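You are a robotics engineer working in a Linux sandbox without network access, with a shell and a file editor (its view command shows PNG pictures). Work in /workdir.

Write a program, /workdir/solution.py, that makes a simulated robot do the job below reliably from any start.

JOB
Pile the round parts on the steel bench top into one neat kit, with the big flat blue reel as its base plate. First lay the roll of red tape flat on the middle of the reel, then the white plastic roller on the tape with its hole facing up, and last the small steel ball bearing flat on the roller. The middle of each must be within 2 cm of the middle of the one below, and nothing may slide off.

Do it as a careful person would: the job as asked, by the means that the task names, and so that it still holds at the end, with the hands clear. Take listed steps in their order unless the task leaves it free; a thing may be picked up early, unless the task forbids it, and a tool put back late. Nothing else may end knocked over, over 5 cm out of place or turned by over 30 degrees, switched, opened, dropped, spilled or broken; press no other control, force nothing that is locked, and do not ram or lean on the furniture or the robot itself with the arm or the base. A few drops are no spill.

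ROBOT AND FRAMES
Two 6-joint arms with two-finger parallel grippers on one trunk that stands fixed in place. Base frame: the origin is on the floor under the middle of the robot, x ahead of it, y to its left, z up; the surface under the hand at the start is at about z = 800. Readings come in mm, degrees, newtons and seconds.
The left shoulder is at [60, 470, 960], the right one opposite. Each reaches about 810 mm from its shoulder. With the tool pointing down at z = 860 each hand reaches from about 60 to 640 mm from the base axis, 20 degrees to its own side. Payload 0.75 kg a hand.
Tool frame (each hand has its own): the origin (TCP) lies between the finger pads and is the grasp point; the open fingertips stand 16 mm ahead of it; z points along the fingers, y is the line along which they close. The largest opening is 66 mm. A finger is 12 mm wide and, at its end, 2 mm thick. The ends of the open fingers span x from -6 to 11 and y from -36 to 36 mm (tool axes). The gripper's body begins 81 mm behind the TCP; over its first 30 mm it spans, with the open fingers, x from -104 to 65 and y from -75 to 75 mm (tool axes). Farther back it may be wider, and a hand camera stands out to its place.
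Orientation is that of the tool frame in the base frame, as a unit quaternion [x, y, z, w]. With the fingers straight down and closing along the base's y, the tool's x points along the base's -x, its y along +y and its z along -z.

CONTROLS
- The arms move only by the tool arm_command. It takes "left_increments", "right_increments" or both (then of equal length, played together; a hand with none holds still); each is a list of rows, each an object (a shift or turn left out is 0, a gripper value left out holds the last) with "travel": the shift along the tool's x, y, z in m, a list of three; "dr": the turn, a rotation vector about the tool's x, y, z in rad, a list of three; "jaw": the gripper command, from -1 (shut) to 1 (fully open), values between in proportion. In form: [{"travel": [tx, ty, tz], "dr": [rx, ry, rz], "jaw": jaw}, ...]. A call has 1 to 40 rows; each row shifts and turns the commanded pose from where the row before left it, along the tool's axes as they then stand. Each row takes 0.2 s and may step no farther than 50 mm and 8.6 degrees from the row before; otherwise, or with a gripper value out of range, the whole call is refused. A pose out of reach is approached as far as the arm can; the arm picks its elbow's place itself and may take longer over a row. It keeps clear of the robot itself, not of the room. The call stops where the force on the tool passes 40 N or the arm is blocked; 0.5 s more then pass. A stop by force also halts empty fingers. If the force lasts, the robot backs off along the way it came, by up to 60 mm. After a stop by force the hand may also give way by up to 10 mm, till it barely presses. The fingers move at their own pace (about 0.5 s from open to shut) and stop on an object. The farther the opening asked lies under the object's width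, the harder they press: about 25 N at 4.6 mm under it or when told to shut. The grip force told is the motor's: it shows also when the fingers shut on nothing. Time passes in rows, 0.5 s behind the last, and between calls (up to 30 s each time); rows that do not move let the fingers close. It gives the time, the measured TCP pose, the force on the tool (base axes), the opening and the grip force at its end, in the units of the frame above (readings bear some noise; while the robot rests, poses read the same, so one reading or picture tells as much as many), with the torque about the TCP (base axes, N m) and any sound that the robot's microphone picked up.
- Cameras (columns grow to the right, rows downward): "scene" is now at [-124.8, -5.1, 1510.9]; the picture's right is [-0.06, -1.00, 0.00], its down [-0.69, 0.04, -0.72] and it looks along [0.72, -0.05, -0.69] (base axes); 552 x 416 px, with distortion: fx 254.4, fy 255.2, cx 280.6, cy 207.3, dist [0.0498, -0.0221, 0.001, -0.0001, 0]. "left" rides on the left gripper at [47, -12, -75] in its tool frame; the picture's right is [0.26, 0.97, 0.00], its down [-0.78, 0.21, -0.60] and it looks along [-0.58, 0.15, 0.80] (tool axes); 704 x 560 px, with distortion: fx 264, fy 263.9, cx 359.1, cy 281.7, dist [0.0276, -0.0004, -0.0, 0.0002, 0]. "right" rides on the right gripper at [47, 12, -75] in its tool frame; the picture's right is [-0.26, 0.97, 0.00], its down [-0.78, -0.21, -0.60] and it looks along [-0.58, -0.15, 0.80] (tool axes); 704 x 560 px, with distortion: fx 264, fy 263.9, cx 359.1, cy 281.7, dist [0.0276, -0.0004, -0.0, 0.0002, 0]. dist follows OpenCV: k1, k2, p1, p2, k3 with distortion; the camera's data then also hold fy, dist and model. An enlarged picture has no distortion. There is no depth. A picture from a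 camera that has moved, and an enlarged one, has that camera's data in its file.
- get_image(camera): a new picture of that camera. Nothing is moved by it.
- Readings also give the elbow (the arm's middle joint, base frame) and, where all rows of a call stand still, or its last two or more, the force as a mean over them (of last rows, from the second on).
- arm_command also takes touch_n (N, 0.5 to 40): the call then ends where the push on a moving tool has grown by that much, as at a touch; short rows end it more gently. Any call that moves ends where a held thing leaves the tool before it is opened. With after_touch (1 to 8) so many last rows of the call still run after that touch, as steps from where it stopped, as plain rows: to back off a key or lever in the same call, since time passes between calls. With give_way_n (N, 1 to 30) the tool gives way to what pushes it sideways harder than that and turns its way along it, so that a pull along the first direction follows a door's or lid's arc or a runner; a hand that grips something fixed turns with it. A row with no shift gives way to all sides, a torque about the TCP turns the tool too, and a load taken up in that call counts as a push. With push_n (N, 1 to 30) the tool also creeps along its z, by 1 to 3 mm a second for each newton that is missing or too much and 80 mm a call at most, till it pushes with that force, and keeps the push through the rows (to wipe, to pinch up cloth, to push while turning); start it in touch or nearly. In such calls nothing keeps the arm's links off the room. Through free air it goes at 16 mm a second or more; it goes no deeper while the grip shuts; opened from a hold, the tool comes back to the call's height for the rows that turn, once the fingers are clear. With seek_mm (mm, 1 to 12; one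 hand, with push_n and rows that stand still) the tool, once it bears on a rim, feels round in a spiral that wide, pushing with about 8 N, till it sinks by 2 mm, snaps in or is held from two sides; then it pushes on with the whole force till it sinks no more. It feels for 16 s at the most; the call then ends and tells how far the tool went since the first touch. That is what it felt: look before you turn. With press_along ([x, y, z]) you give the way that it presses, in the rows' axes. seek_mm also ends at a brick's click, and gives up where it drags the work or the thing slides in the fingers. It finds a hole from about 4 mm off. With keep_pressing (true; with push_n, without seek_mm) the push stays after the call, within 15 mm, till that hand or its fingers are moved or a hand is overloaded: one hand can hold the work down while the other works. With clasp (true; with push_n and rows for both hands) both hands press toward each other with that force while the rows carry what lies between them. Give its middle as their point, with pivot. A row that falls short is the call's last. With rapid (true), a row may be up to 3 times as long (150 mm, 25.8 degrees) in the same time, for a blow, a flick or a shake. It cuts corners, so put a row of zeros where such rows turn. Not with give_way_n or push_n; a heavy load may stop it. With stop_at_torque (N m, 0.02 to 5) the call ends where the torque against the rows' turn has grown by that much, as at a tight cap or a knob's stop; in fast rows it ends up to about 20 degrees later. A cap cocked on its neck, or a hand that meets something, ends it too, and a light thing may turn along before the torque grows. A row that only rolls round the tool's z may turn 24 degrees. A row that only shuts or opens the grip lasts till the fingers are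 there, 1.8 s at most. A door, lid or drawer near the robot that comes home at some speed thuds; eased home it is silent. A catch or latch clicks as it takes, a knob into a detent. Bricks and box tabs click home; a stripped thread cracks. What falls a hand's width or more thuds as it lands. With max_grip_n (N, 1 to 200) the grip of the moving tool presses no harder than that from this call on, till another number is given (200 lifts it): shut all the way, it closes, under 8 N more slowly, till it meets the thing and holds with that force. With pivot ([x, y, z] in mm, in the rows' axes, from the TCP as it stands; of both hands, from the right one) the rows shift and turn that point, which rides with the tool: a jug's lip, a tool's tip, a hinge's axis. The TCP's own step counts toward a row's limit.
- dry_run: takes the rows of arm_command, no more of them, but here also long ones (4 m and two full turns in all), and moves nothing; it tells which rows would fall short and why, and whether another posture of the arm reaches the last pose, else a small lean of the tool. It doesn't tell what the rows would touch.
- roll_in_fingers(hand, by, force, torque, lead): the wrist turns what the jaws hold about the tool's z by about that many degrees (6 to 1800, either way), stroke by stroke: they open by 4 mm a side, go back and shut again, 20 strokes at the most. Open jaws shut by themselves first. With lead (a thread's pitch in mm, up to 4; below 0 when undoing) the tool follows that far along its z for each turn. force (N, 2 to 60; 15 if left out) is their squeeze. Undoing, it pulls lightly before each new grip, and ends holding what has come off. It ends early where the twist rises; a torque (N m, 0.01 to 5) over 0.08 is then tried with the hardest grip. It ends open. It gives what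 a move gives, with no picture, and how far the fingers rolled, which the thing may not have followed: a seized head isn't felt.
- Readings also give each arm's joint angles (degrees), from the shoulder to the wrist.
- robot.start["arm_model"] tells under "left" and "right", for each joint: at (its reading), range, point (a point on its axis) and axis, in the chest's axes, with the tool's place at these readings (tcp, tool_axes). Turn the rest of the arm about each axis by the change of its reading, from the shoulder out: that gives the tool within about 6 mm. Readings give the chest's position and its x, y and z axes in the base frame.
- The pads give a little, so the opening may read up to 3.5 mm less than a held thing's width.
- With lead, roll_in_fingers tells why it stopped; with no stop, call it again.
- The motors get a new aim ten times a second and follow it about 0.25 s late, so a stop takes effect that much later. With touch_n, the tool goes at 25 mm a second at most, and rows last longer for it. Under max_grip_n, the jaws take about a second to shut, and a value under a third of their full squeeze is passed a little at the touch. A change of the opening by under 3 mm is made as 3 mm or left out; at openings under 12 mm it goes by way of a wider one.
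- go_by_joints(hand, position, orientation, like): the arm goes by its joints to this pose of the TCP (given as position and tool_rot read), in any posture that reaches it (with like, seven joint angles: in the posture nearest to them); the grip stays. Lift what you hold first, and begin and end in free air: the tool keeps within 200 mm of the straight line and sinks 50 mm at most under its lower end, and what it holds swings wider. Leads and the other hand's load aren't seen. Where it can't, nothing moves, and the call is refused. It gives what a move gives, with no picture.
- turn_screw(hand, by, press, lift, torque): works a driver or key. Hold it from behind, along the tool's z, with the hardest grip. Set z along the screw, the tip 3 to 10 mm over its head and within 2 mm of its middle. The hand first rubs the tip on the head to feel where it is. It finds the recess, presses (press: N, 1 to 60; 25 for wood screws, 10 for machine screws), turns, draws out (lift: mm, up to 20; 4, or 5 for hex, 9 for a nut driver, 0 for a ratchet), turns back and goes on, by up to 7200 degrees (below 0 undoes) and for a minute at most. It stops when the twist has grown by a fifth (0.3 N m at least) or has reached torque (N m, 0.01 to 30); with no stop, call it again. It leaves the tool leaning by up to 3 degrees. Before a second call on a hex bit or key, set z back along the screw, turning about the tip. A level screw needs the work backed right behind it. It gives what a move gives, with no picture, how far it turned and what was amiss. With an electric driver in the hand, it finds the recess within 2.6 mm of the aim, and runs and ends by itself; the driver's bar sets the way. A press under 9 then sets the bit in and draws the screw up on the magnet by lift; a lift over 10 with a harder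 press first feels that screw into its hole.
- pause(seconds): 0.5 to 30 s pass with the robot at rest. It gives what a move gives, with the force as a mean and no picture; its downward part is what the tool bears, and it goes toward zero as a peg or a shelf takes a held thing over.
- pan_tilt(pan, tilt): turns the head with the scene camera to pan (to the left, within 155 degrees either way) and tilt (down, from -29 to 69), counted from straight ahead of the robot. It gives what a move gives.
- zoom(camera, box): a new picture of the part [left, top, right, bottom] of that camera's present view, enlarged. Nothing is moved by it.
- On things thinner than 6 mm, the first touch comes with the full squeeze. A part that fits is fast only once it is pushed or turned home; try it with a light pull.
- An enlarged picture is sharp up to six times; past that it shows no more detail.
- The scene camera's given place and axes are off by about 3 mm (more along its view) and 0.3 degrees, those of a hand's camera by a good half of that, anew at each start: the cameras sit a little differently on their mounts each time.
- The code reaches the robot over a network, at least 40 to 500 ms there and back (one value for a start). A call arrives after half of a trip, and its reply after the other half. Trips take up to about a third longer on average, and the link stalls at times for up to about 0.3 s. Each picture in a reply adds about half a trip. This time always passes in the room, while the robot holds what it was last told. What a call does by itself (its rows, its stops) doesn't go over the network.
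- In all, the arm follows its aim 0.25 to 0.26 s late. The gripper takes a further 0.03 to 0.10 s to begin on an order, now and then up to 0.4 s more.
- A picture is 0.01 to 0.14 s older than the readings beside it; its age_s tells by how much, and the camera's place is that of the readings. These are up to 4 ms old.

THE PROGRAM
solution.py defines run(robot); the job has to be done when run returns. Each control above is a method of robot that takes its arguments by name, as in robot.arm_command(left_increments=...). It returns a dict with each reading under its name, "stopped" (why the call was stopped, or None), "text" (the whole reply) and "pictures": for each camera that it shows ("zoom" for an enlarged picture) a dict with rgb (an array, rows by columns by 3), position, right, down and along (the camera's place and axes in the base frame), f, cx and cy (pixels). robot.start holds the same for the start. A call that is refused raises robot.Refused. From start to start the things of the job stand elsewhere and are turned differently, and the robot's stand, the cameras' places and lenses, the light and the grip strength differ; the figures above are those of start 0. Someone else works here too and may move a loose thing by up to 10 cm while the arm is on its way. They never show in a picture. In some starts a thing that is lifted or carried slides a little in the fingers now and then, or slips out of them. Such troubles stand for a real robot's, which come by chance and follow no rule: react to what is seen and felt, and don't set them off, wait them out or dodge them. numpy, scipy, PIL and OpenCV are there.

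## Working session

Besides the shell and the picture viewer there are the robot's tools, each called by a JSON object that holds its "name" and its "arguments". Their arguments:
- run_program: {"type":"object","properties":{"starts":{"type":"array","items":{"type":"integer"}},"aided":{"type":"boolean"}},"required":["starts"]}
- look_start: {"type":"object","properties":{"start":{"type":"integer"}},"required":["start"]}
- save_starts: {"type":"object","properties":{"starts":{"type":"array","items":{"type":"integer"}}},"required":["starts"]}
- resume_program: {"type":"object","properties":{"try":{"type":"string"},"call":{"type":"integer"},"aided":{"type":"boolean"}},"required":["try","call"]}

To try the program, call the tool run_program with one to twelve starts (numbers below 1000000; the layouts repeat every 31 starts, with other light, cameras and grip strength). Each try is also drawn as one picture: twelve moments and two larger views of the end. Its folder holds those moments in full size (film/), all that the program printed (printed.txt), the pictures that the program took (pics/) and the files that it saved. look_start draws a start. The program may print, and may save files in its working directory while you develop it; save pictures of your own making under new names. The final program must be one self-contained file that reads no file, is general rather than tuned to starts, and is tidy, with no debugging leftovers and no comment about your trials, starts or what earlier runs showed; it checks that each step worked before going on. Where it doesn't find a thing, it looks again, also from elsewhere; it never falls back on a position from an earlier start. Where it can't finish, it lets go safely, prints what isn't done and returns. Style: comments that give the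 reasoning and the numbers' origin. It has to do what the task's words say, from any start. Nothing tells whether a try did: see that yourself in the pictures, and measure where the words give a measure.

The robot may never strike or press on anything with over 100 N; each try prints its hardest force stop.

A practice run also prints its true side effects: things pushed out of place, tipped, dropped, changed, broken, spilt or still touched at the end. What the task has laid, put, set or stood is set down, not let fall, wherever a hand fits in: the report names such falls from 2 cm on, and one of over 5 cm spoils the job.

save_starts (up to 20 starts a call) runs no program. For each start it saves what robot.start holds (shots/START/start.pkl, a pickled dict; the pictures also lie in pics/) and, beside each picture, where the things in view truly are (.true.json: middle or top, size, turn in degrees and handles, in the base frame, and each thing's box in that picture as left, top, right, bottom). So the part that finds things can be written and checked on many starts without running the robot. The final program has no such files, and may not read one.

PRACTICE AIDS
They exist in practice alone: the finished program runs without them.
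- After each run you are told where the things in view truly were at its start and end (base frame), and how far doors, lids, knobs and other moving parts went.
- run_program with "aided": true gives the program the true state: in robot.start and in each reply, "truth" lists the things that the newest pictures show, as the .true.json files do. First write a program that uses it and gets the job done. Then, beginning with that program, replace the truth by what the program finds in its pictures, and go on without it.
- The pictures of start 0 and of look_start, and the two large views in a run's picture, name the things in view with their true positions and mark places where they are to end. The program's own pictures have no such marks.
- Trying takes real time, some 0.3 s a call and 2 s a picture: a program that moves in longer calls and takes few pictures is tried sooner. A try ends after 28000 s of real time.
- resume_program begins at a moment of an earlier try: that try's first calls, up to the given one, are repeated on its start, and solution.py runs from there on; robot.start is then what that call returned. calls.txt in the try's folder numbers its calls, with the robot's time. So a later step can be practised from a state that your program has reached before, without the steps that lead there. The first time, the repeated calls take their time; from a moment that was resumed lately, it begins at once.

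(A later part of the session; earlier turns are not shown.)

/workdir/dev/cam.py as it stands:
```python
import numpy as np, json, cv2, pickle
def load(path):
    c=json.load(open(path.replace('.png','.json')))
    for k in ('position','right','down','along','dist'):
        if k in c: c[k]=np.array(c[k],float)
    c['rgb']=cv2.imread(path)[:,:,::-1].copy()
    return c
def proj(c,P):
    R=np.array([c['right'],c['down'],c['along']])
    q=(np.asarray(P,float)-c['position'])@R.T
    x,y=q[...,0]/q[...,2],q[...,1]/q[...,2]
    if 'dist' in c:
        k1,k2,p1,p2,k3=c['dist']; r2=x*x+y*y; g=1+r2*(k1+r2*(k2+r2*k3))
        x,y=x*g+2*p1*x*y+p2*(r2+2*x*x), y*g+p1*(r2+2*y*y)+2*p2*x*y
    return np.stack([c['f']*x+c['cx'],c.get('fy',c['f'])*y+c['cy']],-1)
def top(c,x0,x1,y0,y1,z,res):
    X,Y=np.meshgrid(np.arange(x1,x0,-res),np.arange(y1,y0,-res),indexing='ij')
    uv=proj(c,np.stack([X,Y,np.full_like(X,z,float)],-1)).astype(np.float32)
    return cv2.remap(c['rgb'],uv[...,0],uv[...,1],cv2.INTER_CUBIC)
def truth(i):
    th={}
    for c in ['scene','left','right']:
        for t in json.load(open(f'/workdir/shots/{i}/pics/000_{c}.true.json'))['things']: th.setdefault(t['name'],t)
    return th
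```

```bash
cd /workdir; cat dev/p2_arm.py
```

```text
# ---------------------------------------------------------------------------- the arms

UPPER_ARM, FOREARM, HAND = 306.0, 300.0, 200.0  # link lengths, from the arm model
POINTING_DOWN = np.diag([-1.0, 1.0, -1.0])
TRAVEL_HEIGHT = BENCH + 140  # an empty hand passes over the jars (66) and the full kit (76)

# Edges of the right hand's open fingertips in the tool frame, as its camera sees them (the left
# hand's are mirrored): y, from (x, z), to (x, z), and the way out of the finger (x, z).
FINGER_EDGES = ((-33, (-1.96, 14.5), (-8.11, -14.5), (-1, 0)), (33, (-2.3, 12.5), (-4.73, -14.5), (-1, 0)),
                (-33, (0.11, 16.3), (6.61, 16.3), (0, 1)), (33, (1.11, 16.9), (7.11, 16.7), (0, 1)),
                (-36, (8.5, 14.5), (17.31, -14.5), (1, 0)), (36, (9.21, 12.5), (18.46, -14.5), (1, 0)))


def swing(azimuth, pitch=0.0):
    return turn([0, 0, azimuth]) @ turn([0, -pitch, 0])


class Arm:
    """One arm. A pose is (position, rotation matrix) of the TCP.

    `read` is the pose that the motors tell; `pose` is corrected by what the hand's camera saw.
    """

    def __init__(self, robot, side):
        self.robot, self.side = robot, side
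        self.outward = 1 if side == 'left' else -1
        self.shoulder = np.array([60.0, 470.0 * self.outward, 960.0])
        self.note(robot.start)
        self.command = self.read
        self.bias = np.zeros(5)  # of each joint's friction band, see friction()
        self.lean = np.eye(3)  # of the true tool against the read one, in the tool frame
        self.rise = 0.0  # of the true TCP over the read one
        self.camera_shift = np.zeros(3)  # of the true camera from the given one, in the tool frame

    def note(self, reply):
        self.read = (np.array(reply[self.side + '_position'], float),
                     Rotation.from_quat(reply[self.side + '_tool_rot']).as_matrix())
        self.width = reply[self.side + '_grip_width']

    @property
    def pose(self):
        return self.read[0] + self.rise * UP, self.read[1] @ self.lean

    # -- geometry

    def azimuth(self, point):
        return np.arctan2(point[1] - self.shoulder[1], point[0] - self.shoulder[0])

    def attitude(self, point, tilt, yaw=0.0):
        """Fingers tilted forward from straight down, and turned by yaw out of the arm's plane."""
        return swing(self.azimuth(point) + np.radians(yaw), np.radians(tilt)) @ POINTING_DOWN

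    def stretch(self, pose):
        """Distance from the shoulder to the wrist."""
        return np.linalg.norm(pose[0] - HAND * pose[1][:, 2] - self.shoulder)

    def skeleton(self, pose):
        """Angles, pivots and axes of the waist, shoulder, elbow, forearm roll and wrist."""
        tool = pose[1][:, 2]
        wrist = pose[0] - HAND * tool
        azimuth, out, up = self.azimuth(wrist), apart(wrist, self.shoulder), wrist[2] - self.shoulder[2]
        cosine = (out ** 2 + up ** 2 - UPPER_ARM ** 2 - FOREARM ** 2) / (2 * UPPER_ARM * FOREARM)
        bend = np.arccos(np.clip(cosine, -1, 1))
        rise = np.arctan2(up, out) + np.arctan2(FOREARM * np.sin(bend), UPPER_ARM + FOREARM * np.cos(bend))
        forearm, left, over = swing(azimuth, rise - bend).T
        angles = np.array([azimuth, rise, -bend, np.arctan2(tool @ left, -tool @ over), -np.arccos(tool @ forearm)])
        return (angles, (self.shoulder, self.shoulder, wrist - FOREARM * forearm, wrist, wrist),
                (UP, -left, -left, forearm, unit(np.cross(tool, forearm))))

    def joints(self, pose):
        return self.skeleton(pose)[0]

    def wrist_bend(self, pose):
        """Degrees by which the hand points below the forearm.

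        Near 0 the forearm has to spin for every small turn of the hand, and the arm falls behind.
        """
        roll, bend = self.joints(pose)[3:]
        return -np.degrees(bend) * np.cos(roll)

    def led(self, pose, lead):
        """The pose that these joint angles more would give."""
        position, rotation = pose
        for angle, pivot, axis in reversed(list(zip(lead, *self.skeleton(pose)[1:]))):
            spin = turn(angle * axis)
            position, rotation = pivot + spin @ (position - pivot), spin @ rotation
        return position, rotation

    def arc(self, start, goal, step):
        """Poses on an arc round the shoulder, eased in and out."""
        (p0, r0), (p1, r1) = start, goal
        a0, a1 = self.azimuth(p0), self.azimuth(p1)
        l0, l1 = (p0 - self.shoulder) @ swing(a0), (p1 - self.shoulder) @ swing(a1)
        spin = rotvec_of(r0.T @ swing(a0 - a1) @ r1)
        degrees = np.degrees(np.linalg.norm(spin) + abs(a1 - a0))
        count = int(max(np.linalg.norm(p1 - p0) / step, degrees / 4.5)) + 2
        return [(self.shoulder + swing(a0 + s * (a1 - a0)) @ (l0 + s * (l1 - l0)),
                 swing(s * (a1 - a0)) @ r0 @ turn(s * spin))
                for s in 0.5 - 0.5 * np.cos(np.linspace(0, np.pi, count + 1)[1:])]

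    def path(self, goal, step):
        """Read poses from here to a true one."""
        lean = rotvec_of(self.lean)
        lean[0] *= np.clip(self.wrist_bend(goal) / 10 - 0.8, 0, 1)  # too much to ask of a nearly straight wrist
        return self.arc(self.read, (goal[0] - self.rise * UP, goal[1] @ turn(-lean)), step)

    # -- moving

    def friction(self, pose):
        """Middle and half width of the band in which a joint's command may lie without moving it.

        Measured by moving to and fro at four reaches. Left alone, the shoulder's band would let
        the hand sag by up to 27 mm. The widths are taken a tenth short, so as not to overshoot.
        """
        reach = apart(pose[0], self.shoulder) / 1000
        return (np.radians([0, 3.24 * reach - 0.8, 0, 0, 0.18]) + self.bias,
                0.9 * np.radians([0.14, 0.3 + 1.59 * reach, 0.5, 0.3, 0.24]))

    def send(self, commands):
        """Step the commanded pose through these poses."""
        rows = []
        for position, rotation in commands:
            p0, r0 = self.command
            spin = rotvec_of(r0.T @ rotation)
            # A row may hold 50 mm and 8.6 degrees.
            count = int(max(np.linalg.norm(position - p0) / 48, np.degrees(np.linalg.norm(spin)) / 8.3)) + 1
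            rows += [{'travel': ((position - p0) @ r0 @ turn(spin * i / count) / count / 1000).tolist(),
                      'dr': (spin / count).tolist()} for i in range(count)]
            self.command = position, rotation
        for first in range(0, len(rows), 40):
            self.play(rows[first:first + 40])

    def play(self, rows):
        reply = self.robot.arm_command(**{self.side + '_increments': rows})
        self.note(reply)
        if reply['stopped'] or 'commanded pose is now' in reply['text']:
            self.command = self.read
            raise Trouble(f'the {self.side} arm {reply["stopped"] or "fell short"}')

    def follow(self, poses):
        """Move through read poses, each joint's command leading it by its friction."""
        first = q = self.joints(self.read)
        lead, way, commands = self.joints(self.command) - q, np.zeros(5), []
        least = np.radians([0.04, 0.06, 0.12, 0.3, 0.12])  # about 0.5 mm at the TCP
        for pose in poses:
            centre, half = self.friction(pose)
            change = self.joints(pose) - q
            moving = abs(change) > least
            q, way = q + moving * change, np.where(moving, np.sign(change), way)
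            lead = np.where(moving, centre + way * half, np.clip(lead, centre - half, centre + half))
            commands.append(self.led(pose, lead))
        self.send(commands)
        if np.linalg.norm(self.read[0] - poses[-1][0]) > 30:
            raise Trouble(f'the {self.side} arm did not get there')
        if apart(self.read[0], self.shoulder) > 305 or self.read[0][2] < TRAVEL_HEIGHT:
            # A joint that has moved its way ends on the edge of its band, any other somewhere within it.
            last = self.joints(self.read)
            lag = self.joints(self.command) - last - centre
            moved = way * (last - first) > 2 * least
            self.bias += np.where(moved, 0.6 * (lag - way * half), lag - np.clip(lag, -half / 0.9, half / 0.9))

    def go(self, position, rotation, step=22.0):
        self.follow(self.path((position, rotation), step))

    def jaw(self, value):
        self.play([{'jaw': value}])

    @property
    def home(self):
        """Drawn in beside the bench's middle, out of the head camera's sight."""
        position = self.shoulder + [270, 40 * self.outward, 40]
        return position, self.attitude(position, 15)

    def inner(self, point):
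        """Toward a point, but as near the shoulder as at home, where a swing meets nothing tall."""
        position = self.shoulder + swing(self.azimuth(point)) @ [300, 0, 0]
        return position, self.attitude(position, 15)

    def reach_out(self, position, rotation):
        self.go(*self.inner(position), step=30)
        self.go(np.r_[position[:2], max(position[2], TRAVEL_HEIGHT)], rotation, step=30)
        self.go(position, rotation, step=14)

    def withdraw(self):
        position, rotation = self.pose
        if position[2] < TRAVEL_HEIGHT - 20:
            self.go(position - 30 * heading(rotation) + 40 * UP, rotation, step=9)
            self.go(np.r_[self.pose[0][:2], max(self.pose[0][2], TRAVEL_HEIGHT)], rotation)
        if apart(position, self.shoulder) > 320:
            self.go(*self.inner(position), step=30)
        self.go_home()

    def go_home(self):
        """This also sets the commanded pose, which the readings do not tell."""
        position, rotation = self.home
        self.note(self.robot.go_by_joints(hand=self.side, position=position.tolist(), like=self.robot.start[self.side + '_joint angles'],
                                         
                                          orientation=Rotation.from_matrix(rotation).as_quat().tolist()))
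        self.command = position, rotation

    # -- seeing

    def view(self):
        """A picture of the hand's camera, placed by the corrected pose."""
        view = View(self.robot.get_image(camera=self.side)['pictures'][self.side])
        position, rotation = self.pose
        view.origin = position + rotation @ ((view.origin - self.read[0]) @ self.read[1] + self.camera_shift)
        view.axes = view.axes @ self.read[1] @ rotation.T
        if self.width > 65:
            self.align_camera(view)
        return view

    def align_camera(self, view):
        """The camera sits about 2 mm off its given place; the open fingers' outline tells how."""
        position, rotation = self.pose
        points, along, outward = [], [], []
        for y, start, end, out in FINGER_EDGES:
            line = np.insert(np.linspace(start, end, 12), 1, -self.outward * y, 1) @ rotation.T
            points.append(position + line)
            along.append(np.tile(unit(line[-1] - line[0]), (12, 1)))
            outward.append(np.tile(rotation @ np.insert(out, 1, 0), (12, 1)))
        points, along, outward = np.vstack(points), np.vstack(along), np.vstack(outward)
        shift = np.zeros(3)
        for reach in (9, 6, 4, 3, 2, 2):
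            shifted = points - rotation @ shift
            edges = find_edges(view, shifted, along, outward, 'light', 1, reach)
            step, miss = edge_step(view, shifted, -rotation.T, edges, (2, 2, 2), self.camera_shift + shift, reach)
            shift += step
        if np.mean(miss < 1) > 0.7:
            self.camera_shift += shift
            view.origin += rotation @ shift

    def locate(self, view, part, top, span):
        """Find a part that lies flat near `top`, and give its place as this arm has to aim at it.

        Its top face is level and of known height, which tells the hand's true lean and height.
        """
        guess, spread = Seen(top, UP), (15, 10, 4)
        seen = (search(view, part, [Seen(top + dz * UP, UP) for dz in (0, -10, 10)], span, spread) if span
                else recognise(view, part, [guess], spread))
        if seen is None or slope(seen.axis) > 12 or abs(seen.top[2] - top[2]) > 22:
            return None
        position, rotation = self.pose
        fix = turn_between(seen.axis, UP)
        found = position + fix @ (seen.top - position)
        self.lean = self.read[1].T @ fix @ rotation
        self.rise += top[2] - found[2]
        view.origin = position + fix @ (view.origin - position) + (top[2] - found[2]) * UP
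        view.axes = view.axes @ fix.T
        return np.r_[found[:2], top[2]]


def heading(rotation):
    """The level direction, square to the jaws' line, in which a hand points."""
    return unit(np.cross(rotation[:, 1], UP))
```

```bash
cd /workdir; cat dev/p3_job.py; cat dev/p4_log.py
```

```text
# ---------------------------------------------------------------------------- the bench

MAP_CORNER, MAP_CELL, MAP_SHAPE = np.array([272.0, -560.0]), 4.0, (132, 281)  # all that the arms can reach


def photograph(robot):
    """The head camera's view of the bench, enlarged about three times."""
    wide = View(robot.get_image(camera='scene')['pictures']['scene'])
    corners = wide.project(np.array([[x, y, z] for x, z in ((270, BENCH), (800, BENCH + 60)) for y in (-560, 560)]))
    (left, top), (right, bottom) = np.maximum(corners.min(0), 0), np.minimum(corners.max(0), wide.size)
    broad = (bottom - top) * wide.size[0] / wide.size[1]
    lefts = np.linspace(left, right - broad, int(np.ceil((right - left) / (broad - 6))))
    return stitch([robot.zoom(camera='scene', box=[round(e) for e in (x, top, x + broad, bottom)])['pictures']['zoom']
                   for x in lefts])


def kit_height(part):
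    """Height of a part's top face in the finished kit."""
    return BENCH + sum(p.height for p in KIT[:KIT.index(part) + 1])


class Bench:
    """Where the parts lie, what each lies on, and how far each place is from anything else."""

    def __init__(self, view):
        self.tops, self.supports = {}, {}
        self.add(view, (260, 560))
        self.room = self.map_room(view)

    def add(self, view, span, middle=(530, 0)):
        """Enter the parts that this view shows and that are not known yet."""
        planes = [Seen(np.array([*middle, BENCH + z]), UP) for z in (20, 65)]
        visible = {part: search(view, part, planes, span, (20, 20, 6)) for part in KIT if part not in self.tops}
        for part, seen in visible.items():
            if seen is None:
                self.find_covered(view, part, [s for p, s in visible.items() if s and KIT.index(p) > KIT.index(part)])
                continue
            # The size in the picture gives the height only to a centimetre, so it merely picks the support.
            self.tops[part], self.supports[part] = view.at_height(seen.top, BENCH + part.height), None
            for support in KIT[:KIT.index(part)]:
                if support in self.tops:
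                    top = view.at_height(seen.top, self.tops[support][2] + part.height)
                    if apart(top, self.tops[support]) < support.radius and abs(top[2] - seen.top[2]) < 25:
                        self.tops[part], self.supports[part] = top, support

    def find_covered(self, view, part, above):
        """In the kit only a part's side shows; its foot is looked for under the parts above it."""
        if part is REEL or REEL not in self.tops:
            return
        foot = [Rim(part.radius, None, part.height, 'red', -1 if part is TAPE else 1)]
        for upper in above:
            for height in {kit_height(p) for p in KIT[KIT.index(part) + 1:]}:
                guess = Seen(np.r_[view.at_height(upper.top, height)[:2], kit_height(part)], UP)
                seen, (share,) = fit(view, foot, guess, (10, 0.01, 0.01), (10, 8, 6, 4, 3, 2))
                if share > 0.6 and abs(height - upper.top[2]) < 20 and apart(seen.top, self.tops[REEL]) < REEL.radius:
                    self.tops[part], self.supports[part] = seen.top, KIT[KIT.index(part) - 1]
                    return

    def map_room(self, view):
        """Distance to the nearest sharp edge that is not a part's; such a thing may be of any height."""
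        light = np.log(cv2.GaussianBlur(view.planes['light'], (0, 0), 0.7) + 40)
        gx, gy = (np.int16(125 * cv2.Sobel(light, cv2.CV_32F, *order)) for order in ((1, 0), (0, 1)))
        # Outlines rise by over 4.5 % a pixel somewhere; reflections in the steel are softer.
        edges = cv2.Canny(gx, gy, 22, 45, L2gradient=True)
        for part, top in self.tops.items():
            outline = [top + (part.radius + 8) * CIRCLE - depth * UP for depth in (0, part.height + 8)]
            cv2.fillConvexPoly(edges, cv2.convexHull(np.int32(view.project(np.vstack(outline)))), 0)
        cells = MAP_CORNER + MAP_CELL * np.moveaxis(np.indices(MAP_SHAPE), 0, -1)
        pixels = view.project(np.dstack([cells, np.full(MAP_SHAPE, BENCH)])).astype(np.float32)
        taken = cv2.remap(cv2.dilate(edges, np.ones((5, 5))), pixels, None, cv2.INTER_NEAREST) > 0
        # The bench's front edge runs along the whole map and is in nobody's way.
        rows = np.nonzero(taken[:MAP_SHAPE[0] // 4].mean(1) > 0.3)[0]
        self.front = MAP_CORNER[0] + MAP_CELL * (rows.max() + 3 if len(rows) else 0)
        taken[cells[..., 0] < self.front] = False
        return MAP_CELL * cv2.distanceTransform(np.uint8(~taken), cv2.DIST_L2, 5)

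    def room_at(self, points):
        index = np.clip(np.round((points[..., :2] - MAP_CORNER) / MAP_CELL).astype(int), 0, np.array(MAP_SHAPE) - 1)
        return self.room[index[..., 0], index[..., 1]]

    def in_place(self, part):
        """12 mm leaves room for the survey's error within the 20 that the job allows."""
        below = KIT[KIT.index(part) - 1]
        return (part in self.tops and below in self.tops and self.supports[part] is below
                and apart(self.tops[part], self.tops[below]) < 12)


# ---------------------------------------------------------------------------- planning

PAD_X = 3.3  # the middle of the pads in the tool frame
FINGERTIP = np.array([8.3, 0.0, 16.4])  # their lowest corner when the hand is tilted
# The open hand as balls (x, y, z, radius in the tool frame): fingers, body, camera, mount, wrist.
HAND_BALLS = np.array([[x, side * y, z, radius] for side in (-1, 1) for x, y, z, radius in (
    (3, 36, 11, 5), (4, 42, -10, 11), (4, 52, -45, 22), (0, 55, -96, 25), (0, 0, -96, 35),
    (50, 12, -80, 16), (-82, 0, -95, 28), (0, 0, -170, 45))], float)
# Beyond 46 degrees the camera would touch the bench; under 15 it sees too little of the grasp.
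TILTS = (15, 22, 28, 34, 38, 42, 46)
YAWS = (0, -12, 12, -25, 25, -40, 40, -60, 60)

Move = namedtuple('Move', 'cost arm part tilt pick_yaw place_yaw support spot')


def grasp_pose(arm, part, top, tilt, yaw):
    rotation = arm.attitude(top, tilt, yaw)
    position = top - rotation @ [PAD_X, 0, part.pinch]
    position[2] = top[2] - part.height + part.tip_gap - (rotation @ FINGERTIP)[2]
    return position, rotation


def pose_cost(bench, arm, part, top, tilt, yaw):
    """How awkward it is to take or leave a part there; about 10 is still safe."""
    pose = position, rotation = grasp_pose(arm, part, top, tilt, yaw)
    # From 545 mm on the elbow straightens, and past 575 its friction alone stops the arm.
    cost = (max(arm.stretch(pose) - 545, 0) / 8) ** 2 + (yaw / 30) ** 2 + ((tilt - 22) / 16) ** 2
    bend = arm.wrist_bend(pose)
    cost += (max(14 - bend, 0) / 3) ** 2 + 100 * (bend < 7)
    balls = position + HAND_BALLS[:, :3] @ rotation.T
    balls, radii = np.vstack([balls, balls - 20 * heading(rotation) + 5 * UP]), np.tile(HAND_BALLS[:, 3], 2)
    cost += (max(22 - np.min(bench.room_at(balls) - radii), 0) / 10) ** 2
    for other, there in bench.tops.items():
        beneath = there[2] < top[2] - part.height + 1 and apart(there, top) < other.radius
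        if other is not part and not beneath:
            gap = np.hypot(np.maximum(apart(balls, there) - other.radius, 0), np.maximum(balls[:, 2] - there[2], 0))
            cost += (max(12 - np.min(gap - radii), 0) / 4) ** 2
    return cost


def options(bench, arm, part, top):
    """The best (cost, yaw) for each tilt."""
    return [min((pose_cost(bench, arm, part, top, tilt, yaw), yaw) for yaw in YAWS) for tilt in TILTS]


def free_spots(bench, part):
    """Bare places that both arms reach well, where one may leave a part for the other."""
    for x in range(380, 621, 30):
        for y in range(-240, 241, 30):
            spot = np.array([x, y, BENCH])
            if (x > bench.front + 45 and bench.room_at(spot) > part.radius + 25
                    and all(apart(spot, top) > part.radius + p.radius + 25 for p, top in bench.tops.items())):
                yield spot


def plan(bench, arms, part, support):
    """The next move that brings a part onto its support, or, with none, out of the way."""
    def at(spot):
        return {arm: options(bench, arm, part, spot + part.height * UP) for arm in arms}

    def between(picks, places, onto, spot, extra=0):
        return [Move(a + b + extra, arm, part, tilt, pick_yaw, place_yaw, onto, spot) for arm in arms
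                for tilt, (a, pick_yaw), (b, place_yaw) in zip(TILTS, picks[arm], places[arm])]

    def best(moves):
        for move in sorted(moves, key=lambda m: m.cost):
            start = grasp_pose(move.arm, part, bench.tops[part], move.tilt, move.pick_yaw)
            goal = grasp_pose(move.arm, part, move.spot + part.height * UP, move.tilt, move.place_yaw)
            if move.cost < 80 and all(move.arm.wrist_bend(pose) > 6 for pose in move.arm.arc(start, goal, 40)):
                return move
        return None

    picks, moves = at(bench.tops[part] - part.height * UP), []
    if support:
        places = at(bench.tops[support])
        moves = between(picks, places, support, bench.tops[support])
    relay_cost = 7  # a second grasp and carry
    move = best(moves)
    if move is None or move.cost > relay_cost:
        for spot in free_spots(bench, part):
            there = at(spot)
            rest = min(m.cost for m in between(there, places, support, None)) if support else 0
            moves += between(picks, there, None, spot, relay_cost + rest)
        move = best(moves)
    if move is None:
        raise Trouble(f'there is no safe way to move the {part.name}')
    return move


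# ---------------------------------------------------------------------------- taking and leaving

def holds(arm, part):
    """The pads give, so the opening reads up to 3.5 mm under the diameter."""
    return -7 < arm.width - 2 * part.radius < 2.5


def pick(bench, move):
    """Grasp a part across its diameter; gives its pose in the tool frame.

    The fingers come down behind the part, where it is narrower, and then slide forward along it.
    Joints that keep their direction follow well, so every stage goes on down and forward.
    """
    arm, part = move.arm, move.part

    def goal(back, up):
        position, rotation = grasp_pose(arm, part, top, move.tilt, move.pick_yaw)
        return position - back * heading(rotation) + up * UP, rotation

    def look(span):
        found = arm.locate(arm.view(), part, top, span)
        if found is None or apart(found, top) > max(span, 10):
            raise Trouble(f'the {part.name} is no longer where it was')
        return found

    top = bench.tops[part]
    arm.reach_out(*goal(35, part.height + 30))
    top = look(35)
    # back, up, and how far off the hand may be: forward, sideways, in height
    for back, up, slack in ((24, part.height + 6, (6, 3, 5)), (15, 5, (4, 1, 3)), (0, 0, (2.5, 2.5, 1.8))):
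        for _ in range(5):
            arm.go(*goal(back, up), step=7)
            top = look(0)
            position, rotation = goal(back, up)
            ahead = heading(rotation)
            error = np.array([ahead, np.cross(UP, ahead), UP]) @ (arm.pose[0] - position)
            if np.all(abs(error) < slack):
                break
        else:
            if np.any(abs(error) > 2 * np.array(slack)):
                raise Trouble(f'the hand does not settle at the {part.name}')
    arm.jaw(-1)
    if not holds(arm, part):
        raise Trouble(f'the fingers missed the {part.name}')
    position, rotation = arm.pose
    return Seen((top - position) @ rotation, UP @ rotation)


def in_hand(arm, view, part, held):
    """How the part sits in the fingers now; it may have slid."""
    if not holds(arm, part):
        raise Trouble(f'the {part.name} slipped out of the fingers')
    position, rotation = arm.pose
    guess, spread = Seen(position + rotation @ held.top, rotation @ held.axis), (6, 6, 8)
    seen = recognise(view, part, [guess], spread) or search(view, part, [guess], 20, spread)
    return Seen((seen.top - position) @ rotation, seen.axis @ rotation) if seen else held


def leaving_pose(arm, part, held, spot, tilt, yaw):
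    """The pose in which the held part stands on the spot, as level as the arm can make it."""
    rotation = arm.attitude(spot, tilt, yaw)
    fix = rotvec_of(turn_between(rotation @ held.axis, UP))
    for share in np.linspace(1, 0, 6):
        level = turn(share * fix) @ rotation
        pose = spot - level @ (held.top - part.height * held.axis), level
        if 8 < slope(-level[:, 2]) < 48 and arm.stretch(pose) < 570 and arm.wrist_bend(pose) > 7:
            break
    return pose


def carry(bench, arm, part, held, goal):
    """Take the held part to a pose, passing 15 mm over the other parts, so that it never is high."""
    poses = arm.path(goal, 16)
    balls = np.vstack([HAND_BALLS, np.r_[held.top - part.height * held.axis, 0]])
    widths = np.r_[HAND_BALLS[:, 3], part.radius]
    lifts = np.zeros(len(poses))
    for i, (position, rotation) in enumerate(poses):
        points = position + arm.rise * UP + balls[:, :3] @ (rotation @ arm.lean).T
        floor = np.full(len(balls), BENCH)
        for other, top in bench.tops.items():
            if other is not part:
                floor = np.maximum(floor, top[2] * (apart(points, top) < other.radius + widths + 20))
        lifts[i] = np.max(floor + 15 + balls[:, 3] - points[:, 2])
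    points = np.array([position for position, _ in poses])
    # Ramps of 35 degrees lead up to each rise and down from it.
    points[:, 2] = np.max(points[:, 2] + np.maximum(lifts, 0) - 0.7 * apart(points[:, None], points), 1)
    position, rotation = arm.pose
    arm.go(np.r_[position[:2], max(position[2], points[0, 2] + arm.rise)], rotation, step=8)
    arm.follow([(point, rotation) for point, (_, rotation) in zip(points, poses)])


def set_down(arm, part, pose):
    """Lower the part till it stands, and let go.

    Friction hides a light touch in the force reading, but the arm is soft (0.8 N/mm): once the
    hand has stayed 4 mm behind its command, the part bears on its support with some 3 N.
    """
    position, rotation = pose
    arm.go(position + 5 * UP, rotation, step=6)
    behind = 0
    for _ in range(9):
        before = arm.read[0][2]
        arm.send([(arm.command[0] - depth * UP, arm.command[1]) for depth in (2, 4)])
        behind = max(behind + 4 - (before - arm.read[0][2]), 0)
        if behind > 4:
            break
    else:
        raise Trouble(f'the {part.name} met nothing to stand on')
    arm.send([(arm.command[0] + (behind + 2) * UP, arm.command[1])])
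    arm.jaw(1)


def place(bench, move, held):
    arm, part, support, spot = move.arm, move.part, move.support, move.spot

    def above(aside, up):
        return leaving_pose(arm, part, held, spot + aside + up * UP, move.tilt, move.place_yaw)

    if support:
        # The held part would hide its support, so that is first looked at from the side.
        sideways = np.cross(UP, heading(above(0, 0)[1]))
        aside = 65 * sideways * np.sign(sideways @ (arm.pose[0] - spot))
        carry(bench, arm, part, held, above(aside, 22))
        view = arm.view()
        held = in_hand(arm, view, part, held)
        spot = arm.locate(view, support, spot, 35)
        if spot is None:
            raise Trouble(f'the {support.name} is no longer where it was')
        arm.go(*above(0, 18), step=10)
    else:
        carry(bench, arm, part, held, above(0, 22))
    held = in_hand(arm, arm.view(), part, held)
    set_down(arm, part, above(0, 0))


def transfer(bench, move):
    arm, part = move.arm, move.part
    held = pick(bench, move)
    origin = arm.pose
    try:
        place(bench, move, held)
    except Trouble:
        if holds(arm, part):
            carry(bench, arm, part, held, (origin[0] + 22 * UP, origin[1]))
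            set_down(arm, part, origin)
        raise


# ---------------------------------------------------------------------------- the job

def next_step(bench):
    """The part to move next and what it is to lie on (None: out of the way); None when all is done."""
    for below, part in zip(KIT, KIT[1:]):
        if not bench.in_place(part):
            # Whatever has come to lie on the part, or where it is to go, is taken off first, top down.
            for later in reversed(KIT[KIT.index(part) + 1:]):
                if bench.supports.get(later) not in (None, REEL) or (
                        bench.supports.get(later) is REEL and apart(bench.tops[later], bench.tops[below]) < 70 and below is REEL):
                    return later, None
            return part, below
    return None


def run(robot):
    arms = [Arm(robot, side) for side in ('left', 'right')]
    for arm in arms:
        arm.go_home()
    robot.pan_tilt(pan=0, tilt=47)
    for _ in range(14):
        bench = Bench(photograph(robot))
        step = next_step(bench)
        if step is None:
            print('The kit is complete.')
            return
        move = None
        try:
            for part in step:
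                if part and part not in bench.tops:
                    raise Trouble(f'the {part.name} is not to be seen')
            move = plan(bench, arms, *step)
            transfer(bench, move)
        except Trouble as trouble:
            print(f'Once more: {trouble}.')
        if move:
            move.arm.jaw(1)
            for _ in range(3):
                try:
                    move.arm.withdraw()
                    break
                except Trouble as trouble:
                    print(f'Once more: {trouble}.')
    print('Not done: ' + ', '.join(part.name for part in KIT[1:] if not bench.in_place(part)))


# ---- development logging
import sys, time
np.set_printoptions(precision=1, suppress=True, linewidth=220)
_LOG = open('log.txt', 'w')
_N = [0]
_T = [0]
def L(*a):
    print(f'[{_N[0]} t{_T[0]:.0f}]', *a, file=_LOG, flush=True)

class _Robot:
    def __init__(self, robot):
        self._r = robot; self.start = robot.start; self.Refused = robot.Refused
    def __getattr__(self, name):
        f = getattr(self._r, name)
        def call(**kw):
            _N[0] += 1
            r = f(**kw)
            _T[0] = r.get('t', _T[0]); self.last = r
            if r.get('truth'): self.truth = r['truth']
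            odd = [l for l in r['text'].split('\n') if l.strip() and not l.startswith(('t: ', 'left_', 'right_', 'chest', 'head pan', 'left joints', 'right joints'))]
            if odd and name in ('arm_command', 'go_by_joints'):
                L('   !!', name, ' | '.join(odd)[:300])
            return r
        return call

def _wrap(owner, name, after):
    f = getattr(owner, name)
    def g(*a, **k):
        try:
            r = f(*a, **k)
        except Trouble as e:
            L('  XX', name, e); raise
        after(r, *a, **k); return r
    setattr(owner, name, g)

def _follow(r, arm, poses):
    p, R = poses[-1]; F = swing(arm.azimuth(p)); rep = arm.robot.last
    L(f"   {arm.side[0]} go {p.round()} err {(arm.read[0]-p)@F} ang {np.degrees(rotvec_of(arm.read[1]@R.T))@F} F {(np.array(rep[arm.side+'_contact_force'])@F).round()} q {np.round(rep[arm.side+'_joint angles'])[3:6]} bias {np.degrees(arm.bias)} w {arm.width}")
_wrap(Arm, 'follow', _follow)
import pickle
_D = []
_f0 = Arm.follow
def _f1(arm, poses):
    d = dict(side=arm.side, before=arm.joints(arm.read), cmd0=arm.joints(arm.command), path=np.array([arm.joints(p) for p in poses]), bias=arm.bias.copy(), goal=poses[-1], L=apart(poses[-1][0], arm.shoulder))
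    _f0(arm, poses)
    d.update(cmd=arm.joints(arm.command), got=arm.joints(arm.read), read=arm.read, j=arm.robot.last[arm.side + '_joint angles'])
    _D.append(d); pickle.dump(_D, open('moves.pkl', 'wb'))
Arm.follow = _f1
_wrap(Arm, 'locate', lambda r, arm, view, part, top, span: L(f"  locate {part.name} {None if r is None else r} d {None if r is None else (r-top)[:2]} tcp-top {None if r is None else (arm.pose[0]-r)@swing(arm.azimuth(r))} lean {np.degrees(rotvec_of(arm.lean))} rise {arm.rise:.1f} cam {arm.camera_shift}"))
_wrap(Arm, 'jaw', lambda r, arm, v: L('  jaw', v, arm.width, arm.read[0]))
_me = sys.modules.get(__name__)
class _G:
    def __getattr__(self, k): return globals()[k]
    def __setattr__(self, k, v): globals()[k] = v
_g = _G()
_wrap(_g, 'in_hand', lambda r, arm, view, part, held: L('  in_hand', r.top, (100*r.axis).round(), 'd', r.top-held.top, f'{np.degrees(np.arccos(min(1,r.axis@held.axis))):.1f}deg', 'SAME' if r is held else ''))
_wrap(_g, 'plan', lambda m, *a: L('PLAN', m.arm.side, m.part.name, f'cost {m.cost:.1f} tilt', m.tilt, 'yaws', m.pick_yaw, m.place_yaw, m.support and m.support.name, m.spot))
_wrap(_g, 'set_down', lambda r, arm, part, pose: L('  set_down: off goal', arm.pose[0]-pose[0]))
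_wrap(Bench, '__init__', lambda r, b, *a: L('BENCH', *[f"{p.name} {t} on {b.supports[p] and b.supports[p].name};" for p, t in b.tops.items()], 'front', b.front))
_C = []
_K = dict(hand=-1, survey=-1)
_v0 = Arm.view
def _v1(arm):
    _K['hand'] += 1
    return _v0(arm)
Arm.view = _v1
def _keep(kind, robot, view, **k):
    _C.append(dict(kind=kind, n=dict(_K), call=_N[0], origin=view.origin.copy(), axes=view.axes.copy(), truth=getattr(robot, 'truth', None), **k)); pickle.dump(_C, open('looks.pkl', 'wb'))
_l0 = Arm.locate
def _l1(arm, view, part, known, *a, **k):
    _keep('locate', arm.robot, view, part=part.name, known=tuple(known), a=a)
    return _l0(arm, view, part, known, *a, **k)
Arm.locate = _l1
_i0 = in_hand
def in_hand(arm, view, part, held):
    _keep('held', arm.robot, view, part=part.name, held=tuple(held), pose=arm.pose)
    return _i0(arm, view, part, held)
_p0 = photograph
def photograph(robot, *a):
    _K['survey'] += 1
    view = _p0(robot, *a)
    robot.get_image(camera='scene') if False else None
    _keep('survey', robot, view)
    return view
_run = run
def run(robot):
    _run(_Robot(robot))
```

```bash
cd /workdir; ls; ls runs | tail -20; ls runs/010_start3; cat dev/sub.py; cat /tmp/t.py; ls shots | wc -l; ls shots/$(ls shots | head -1)
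```

```text
dev
pics
runs
shots
solution.py
start0
003_start0
004_start0
005_start3
006_start15
006_start35
006_start41
007_start19
007_start24
007_start43
007_start52
007_start60
007_start75
008_start29
009_start29
010_start29
010_start3
010_start41
calls.txt
film
film.png
log.txt
moves.pkl
pics
printed.txt
solution.py
def sub(path, pairs):
    path='/workdir/dev/'+path
    s=open(path).read()
    for a,b in pairs:
        assert s.count(a)==1,(s.count(a),a)
        s=s.replace(a,b)
    open(path,'w').write(s)
import sys,glob,time,pickle; sys.path.insert(0,'dev')
from sol import *
from cam import load
np.set_printoptions(precision=0,suppress=True)
class R: start=pickle.load(open('shots/0/start.pkl','rb'))
arms=[Arm(R,s) for s in ('left','right')]
for d in sorted(glob.glob('runs/006_*'))+sorted(glob.glob('runs/007_*')):
    v=stitch([load(f) for f in sorted(glob.glob(d+'/pics/*_zoom.png'))[:3]])
    t=time.time(); b=Bench(v); print(d,[(p.name,x) for p,x in b.tops.items()],b.front,round(time.time()-t,1))
    for below,part in zip(KIT,KIT[1:]):
        t=time.time(); m=plan(b,arms,part,below)
        print('   ',m.arm.side,part.name,round(m.cost,1),m.tilt,m.pick_yaw,m.place_yaw,m.support and m.support.name,m.spot,round(time.time()-t,1))
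        b.tops[part]=b.tops[below]+part.height*UP
31
pics
start.pkl
```

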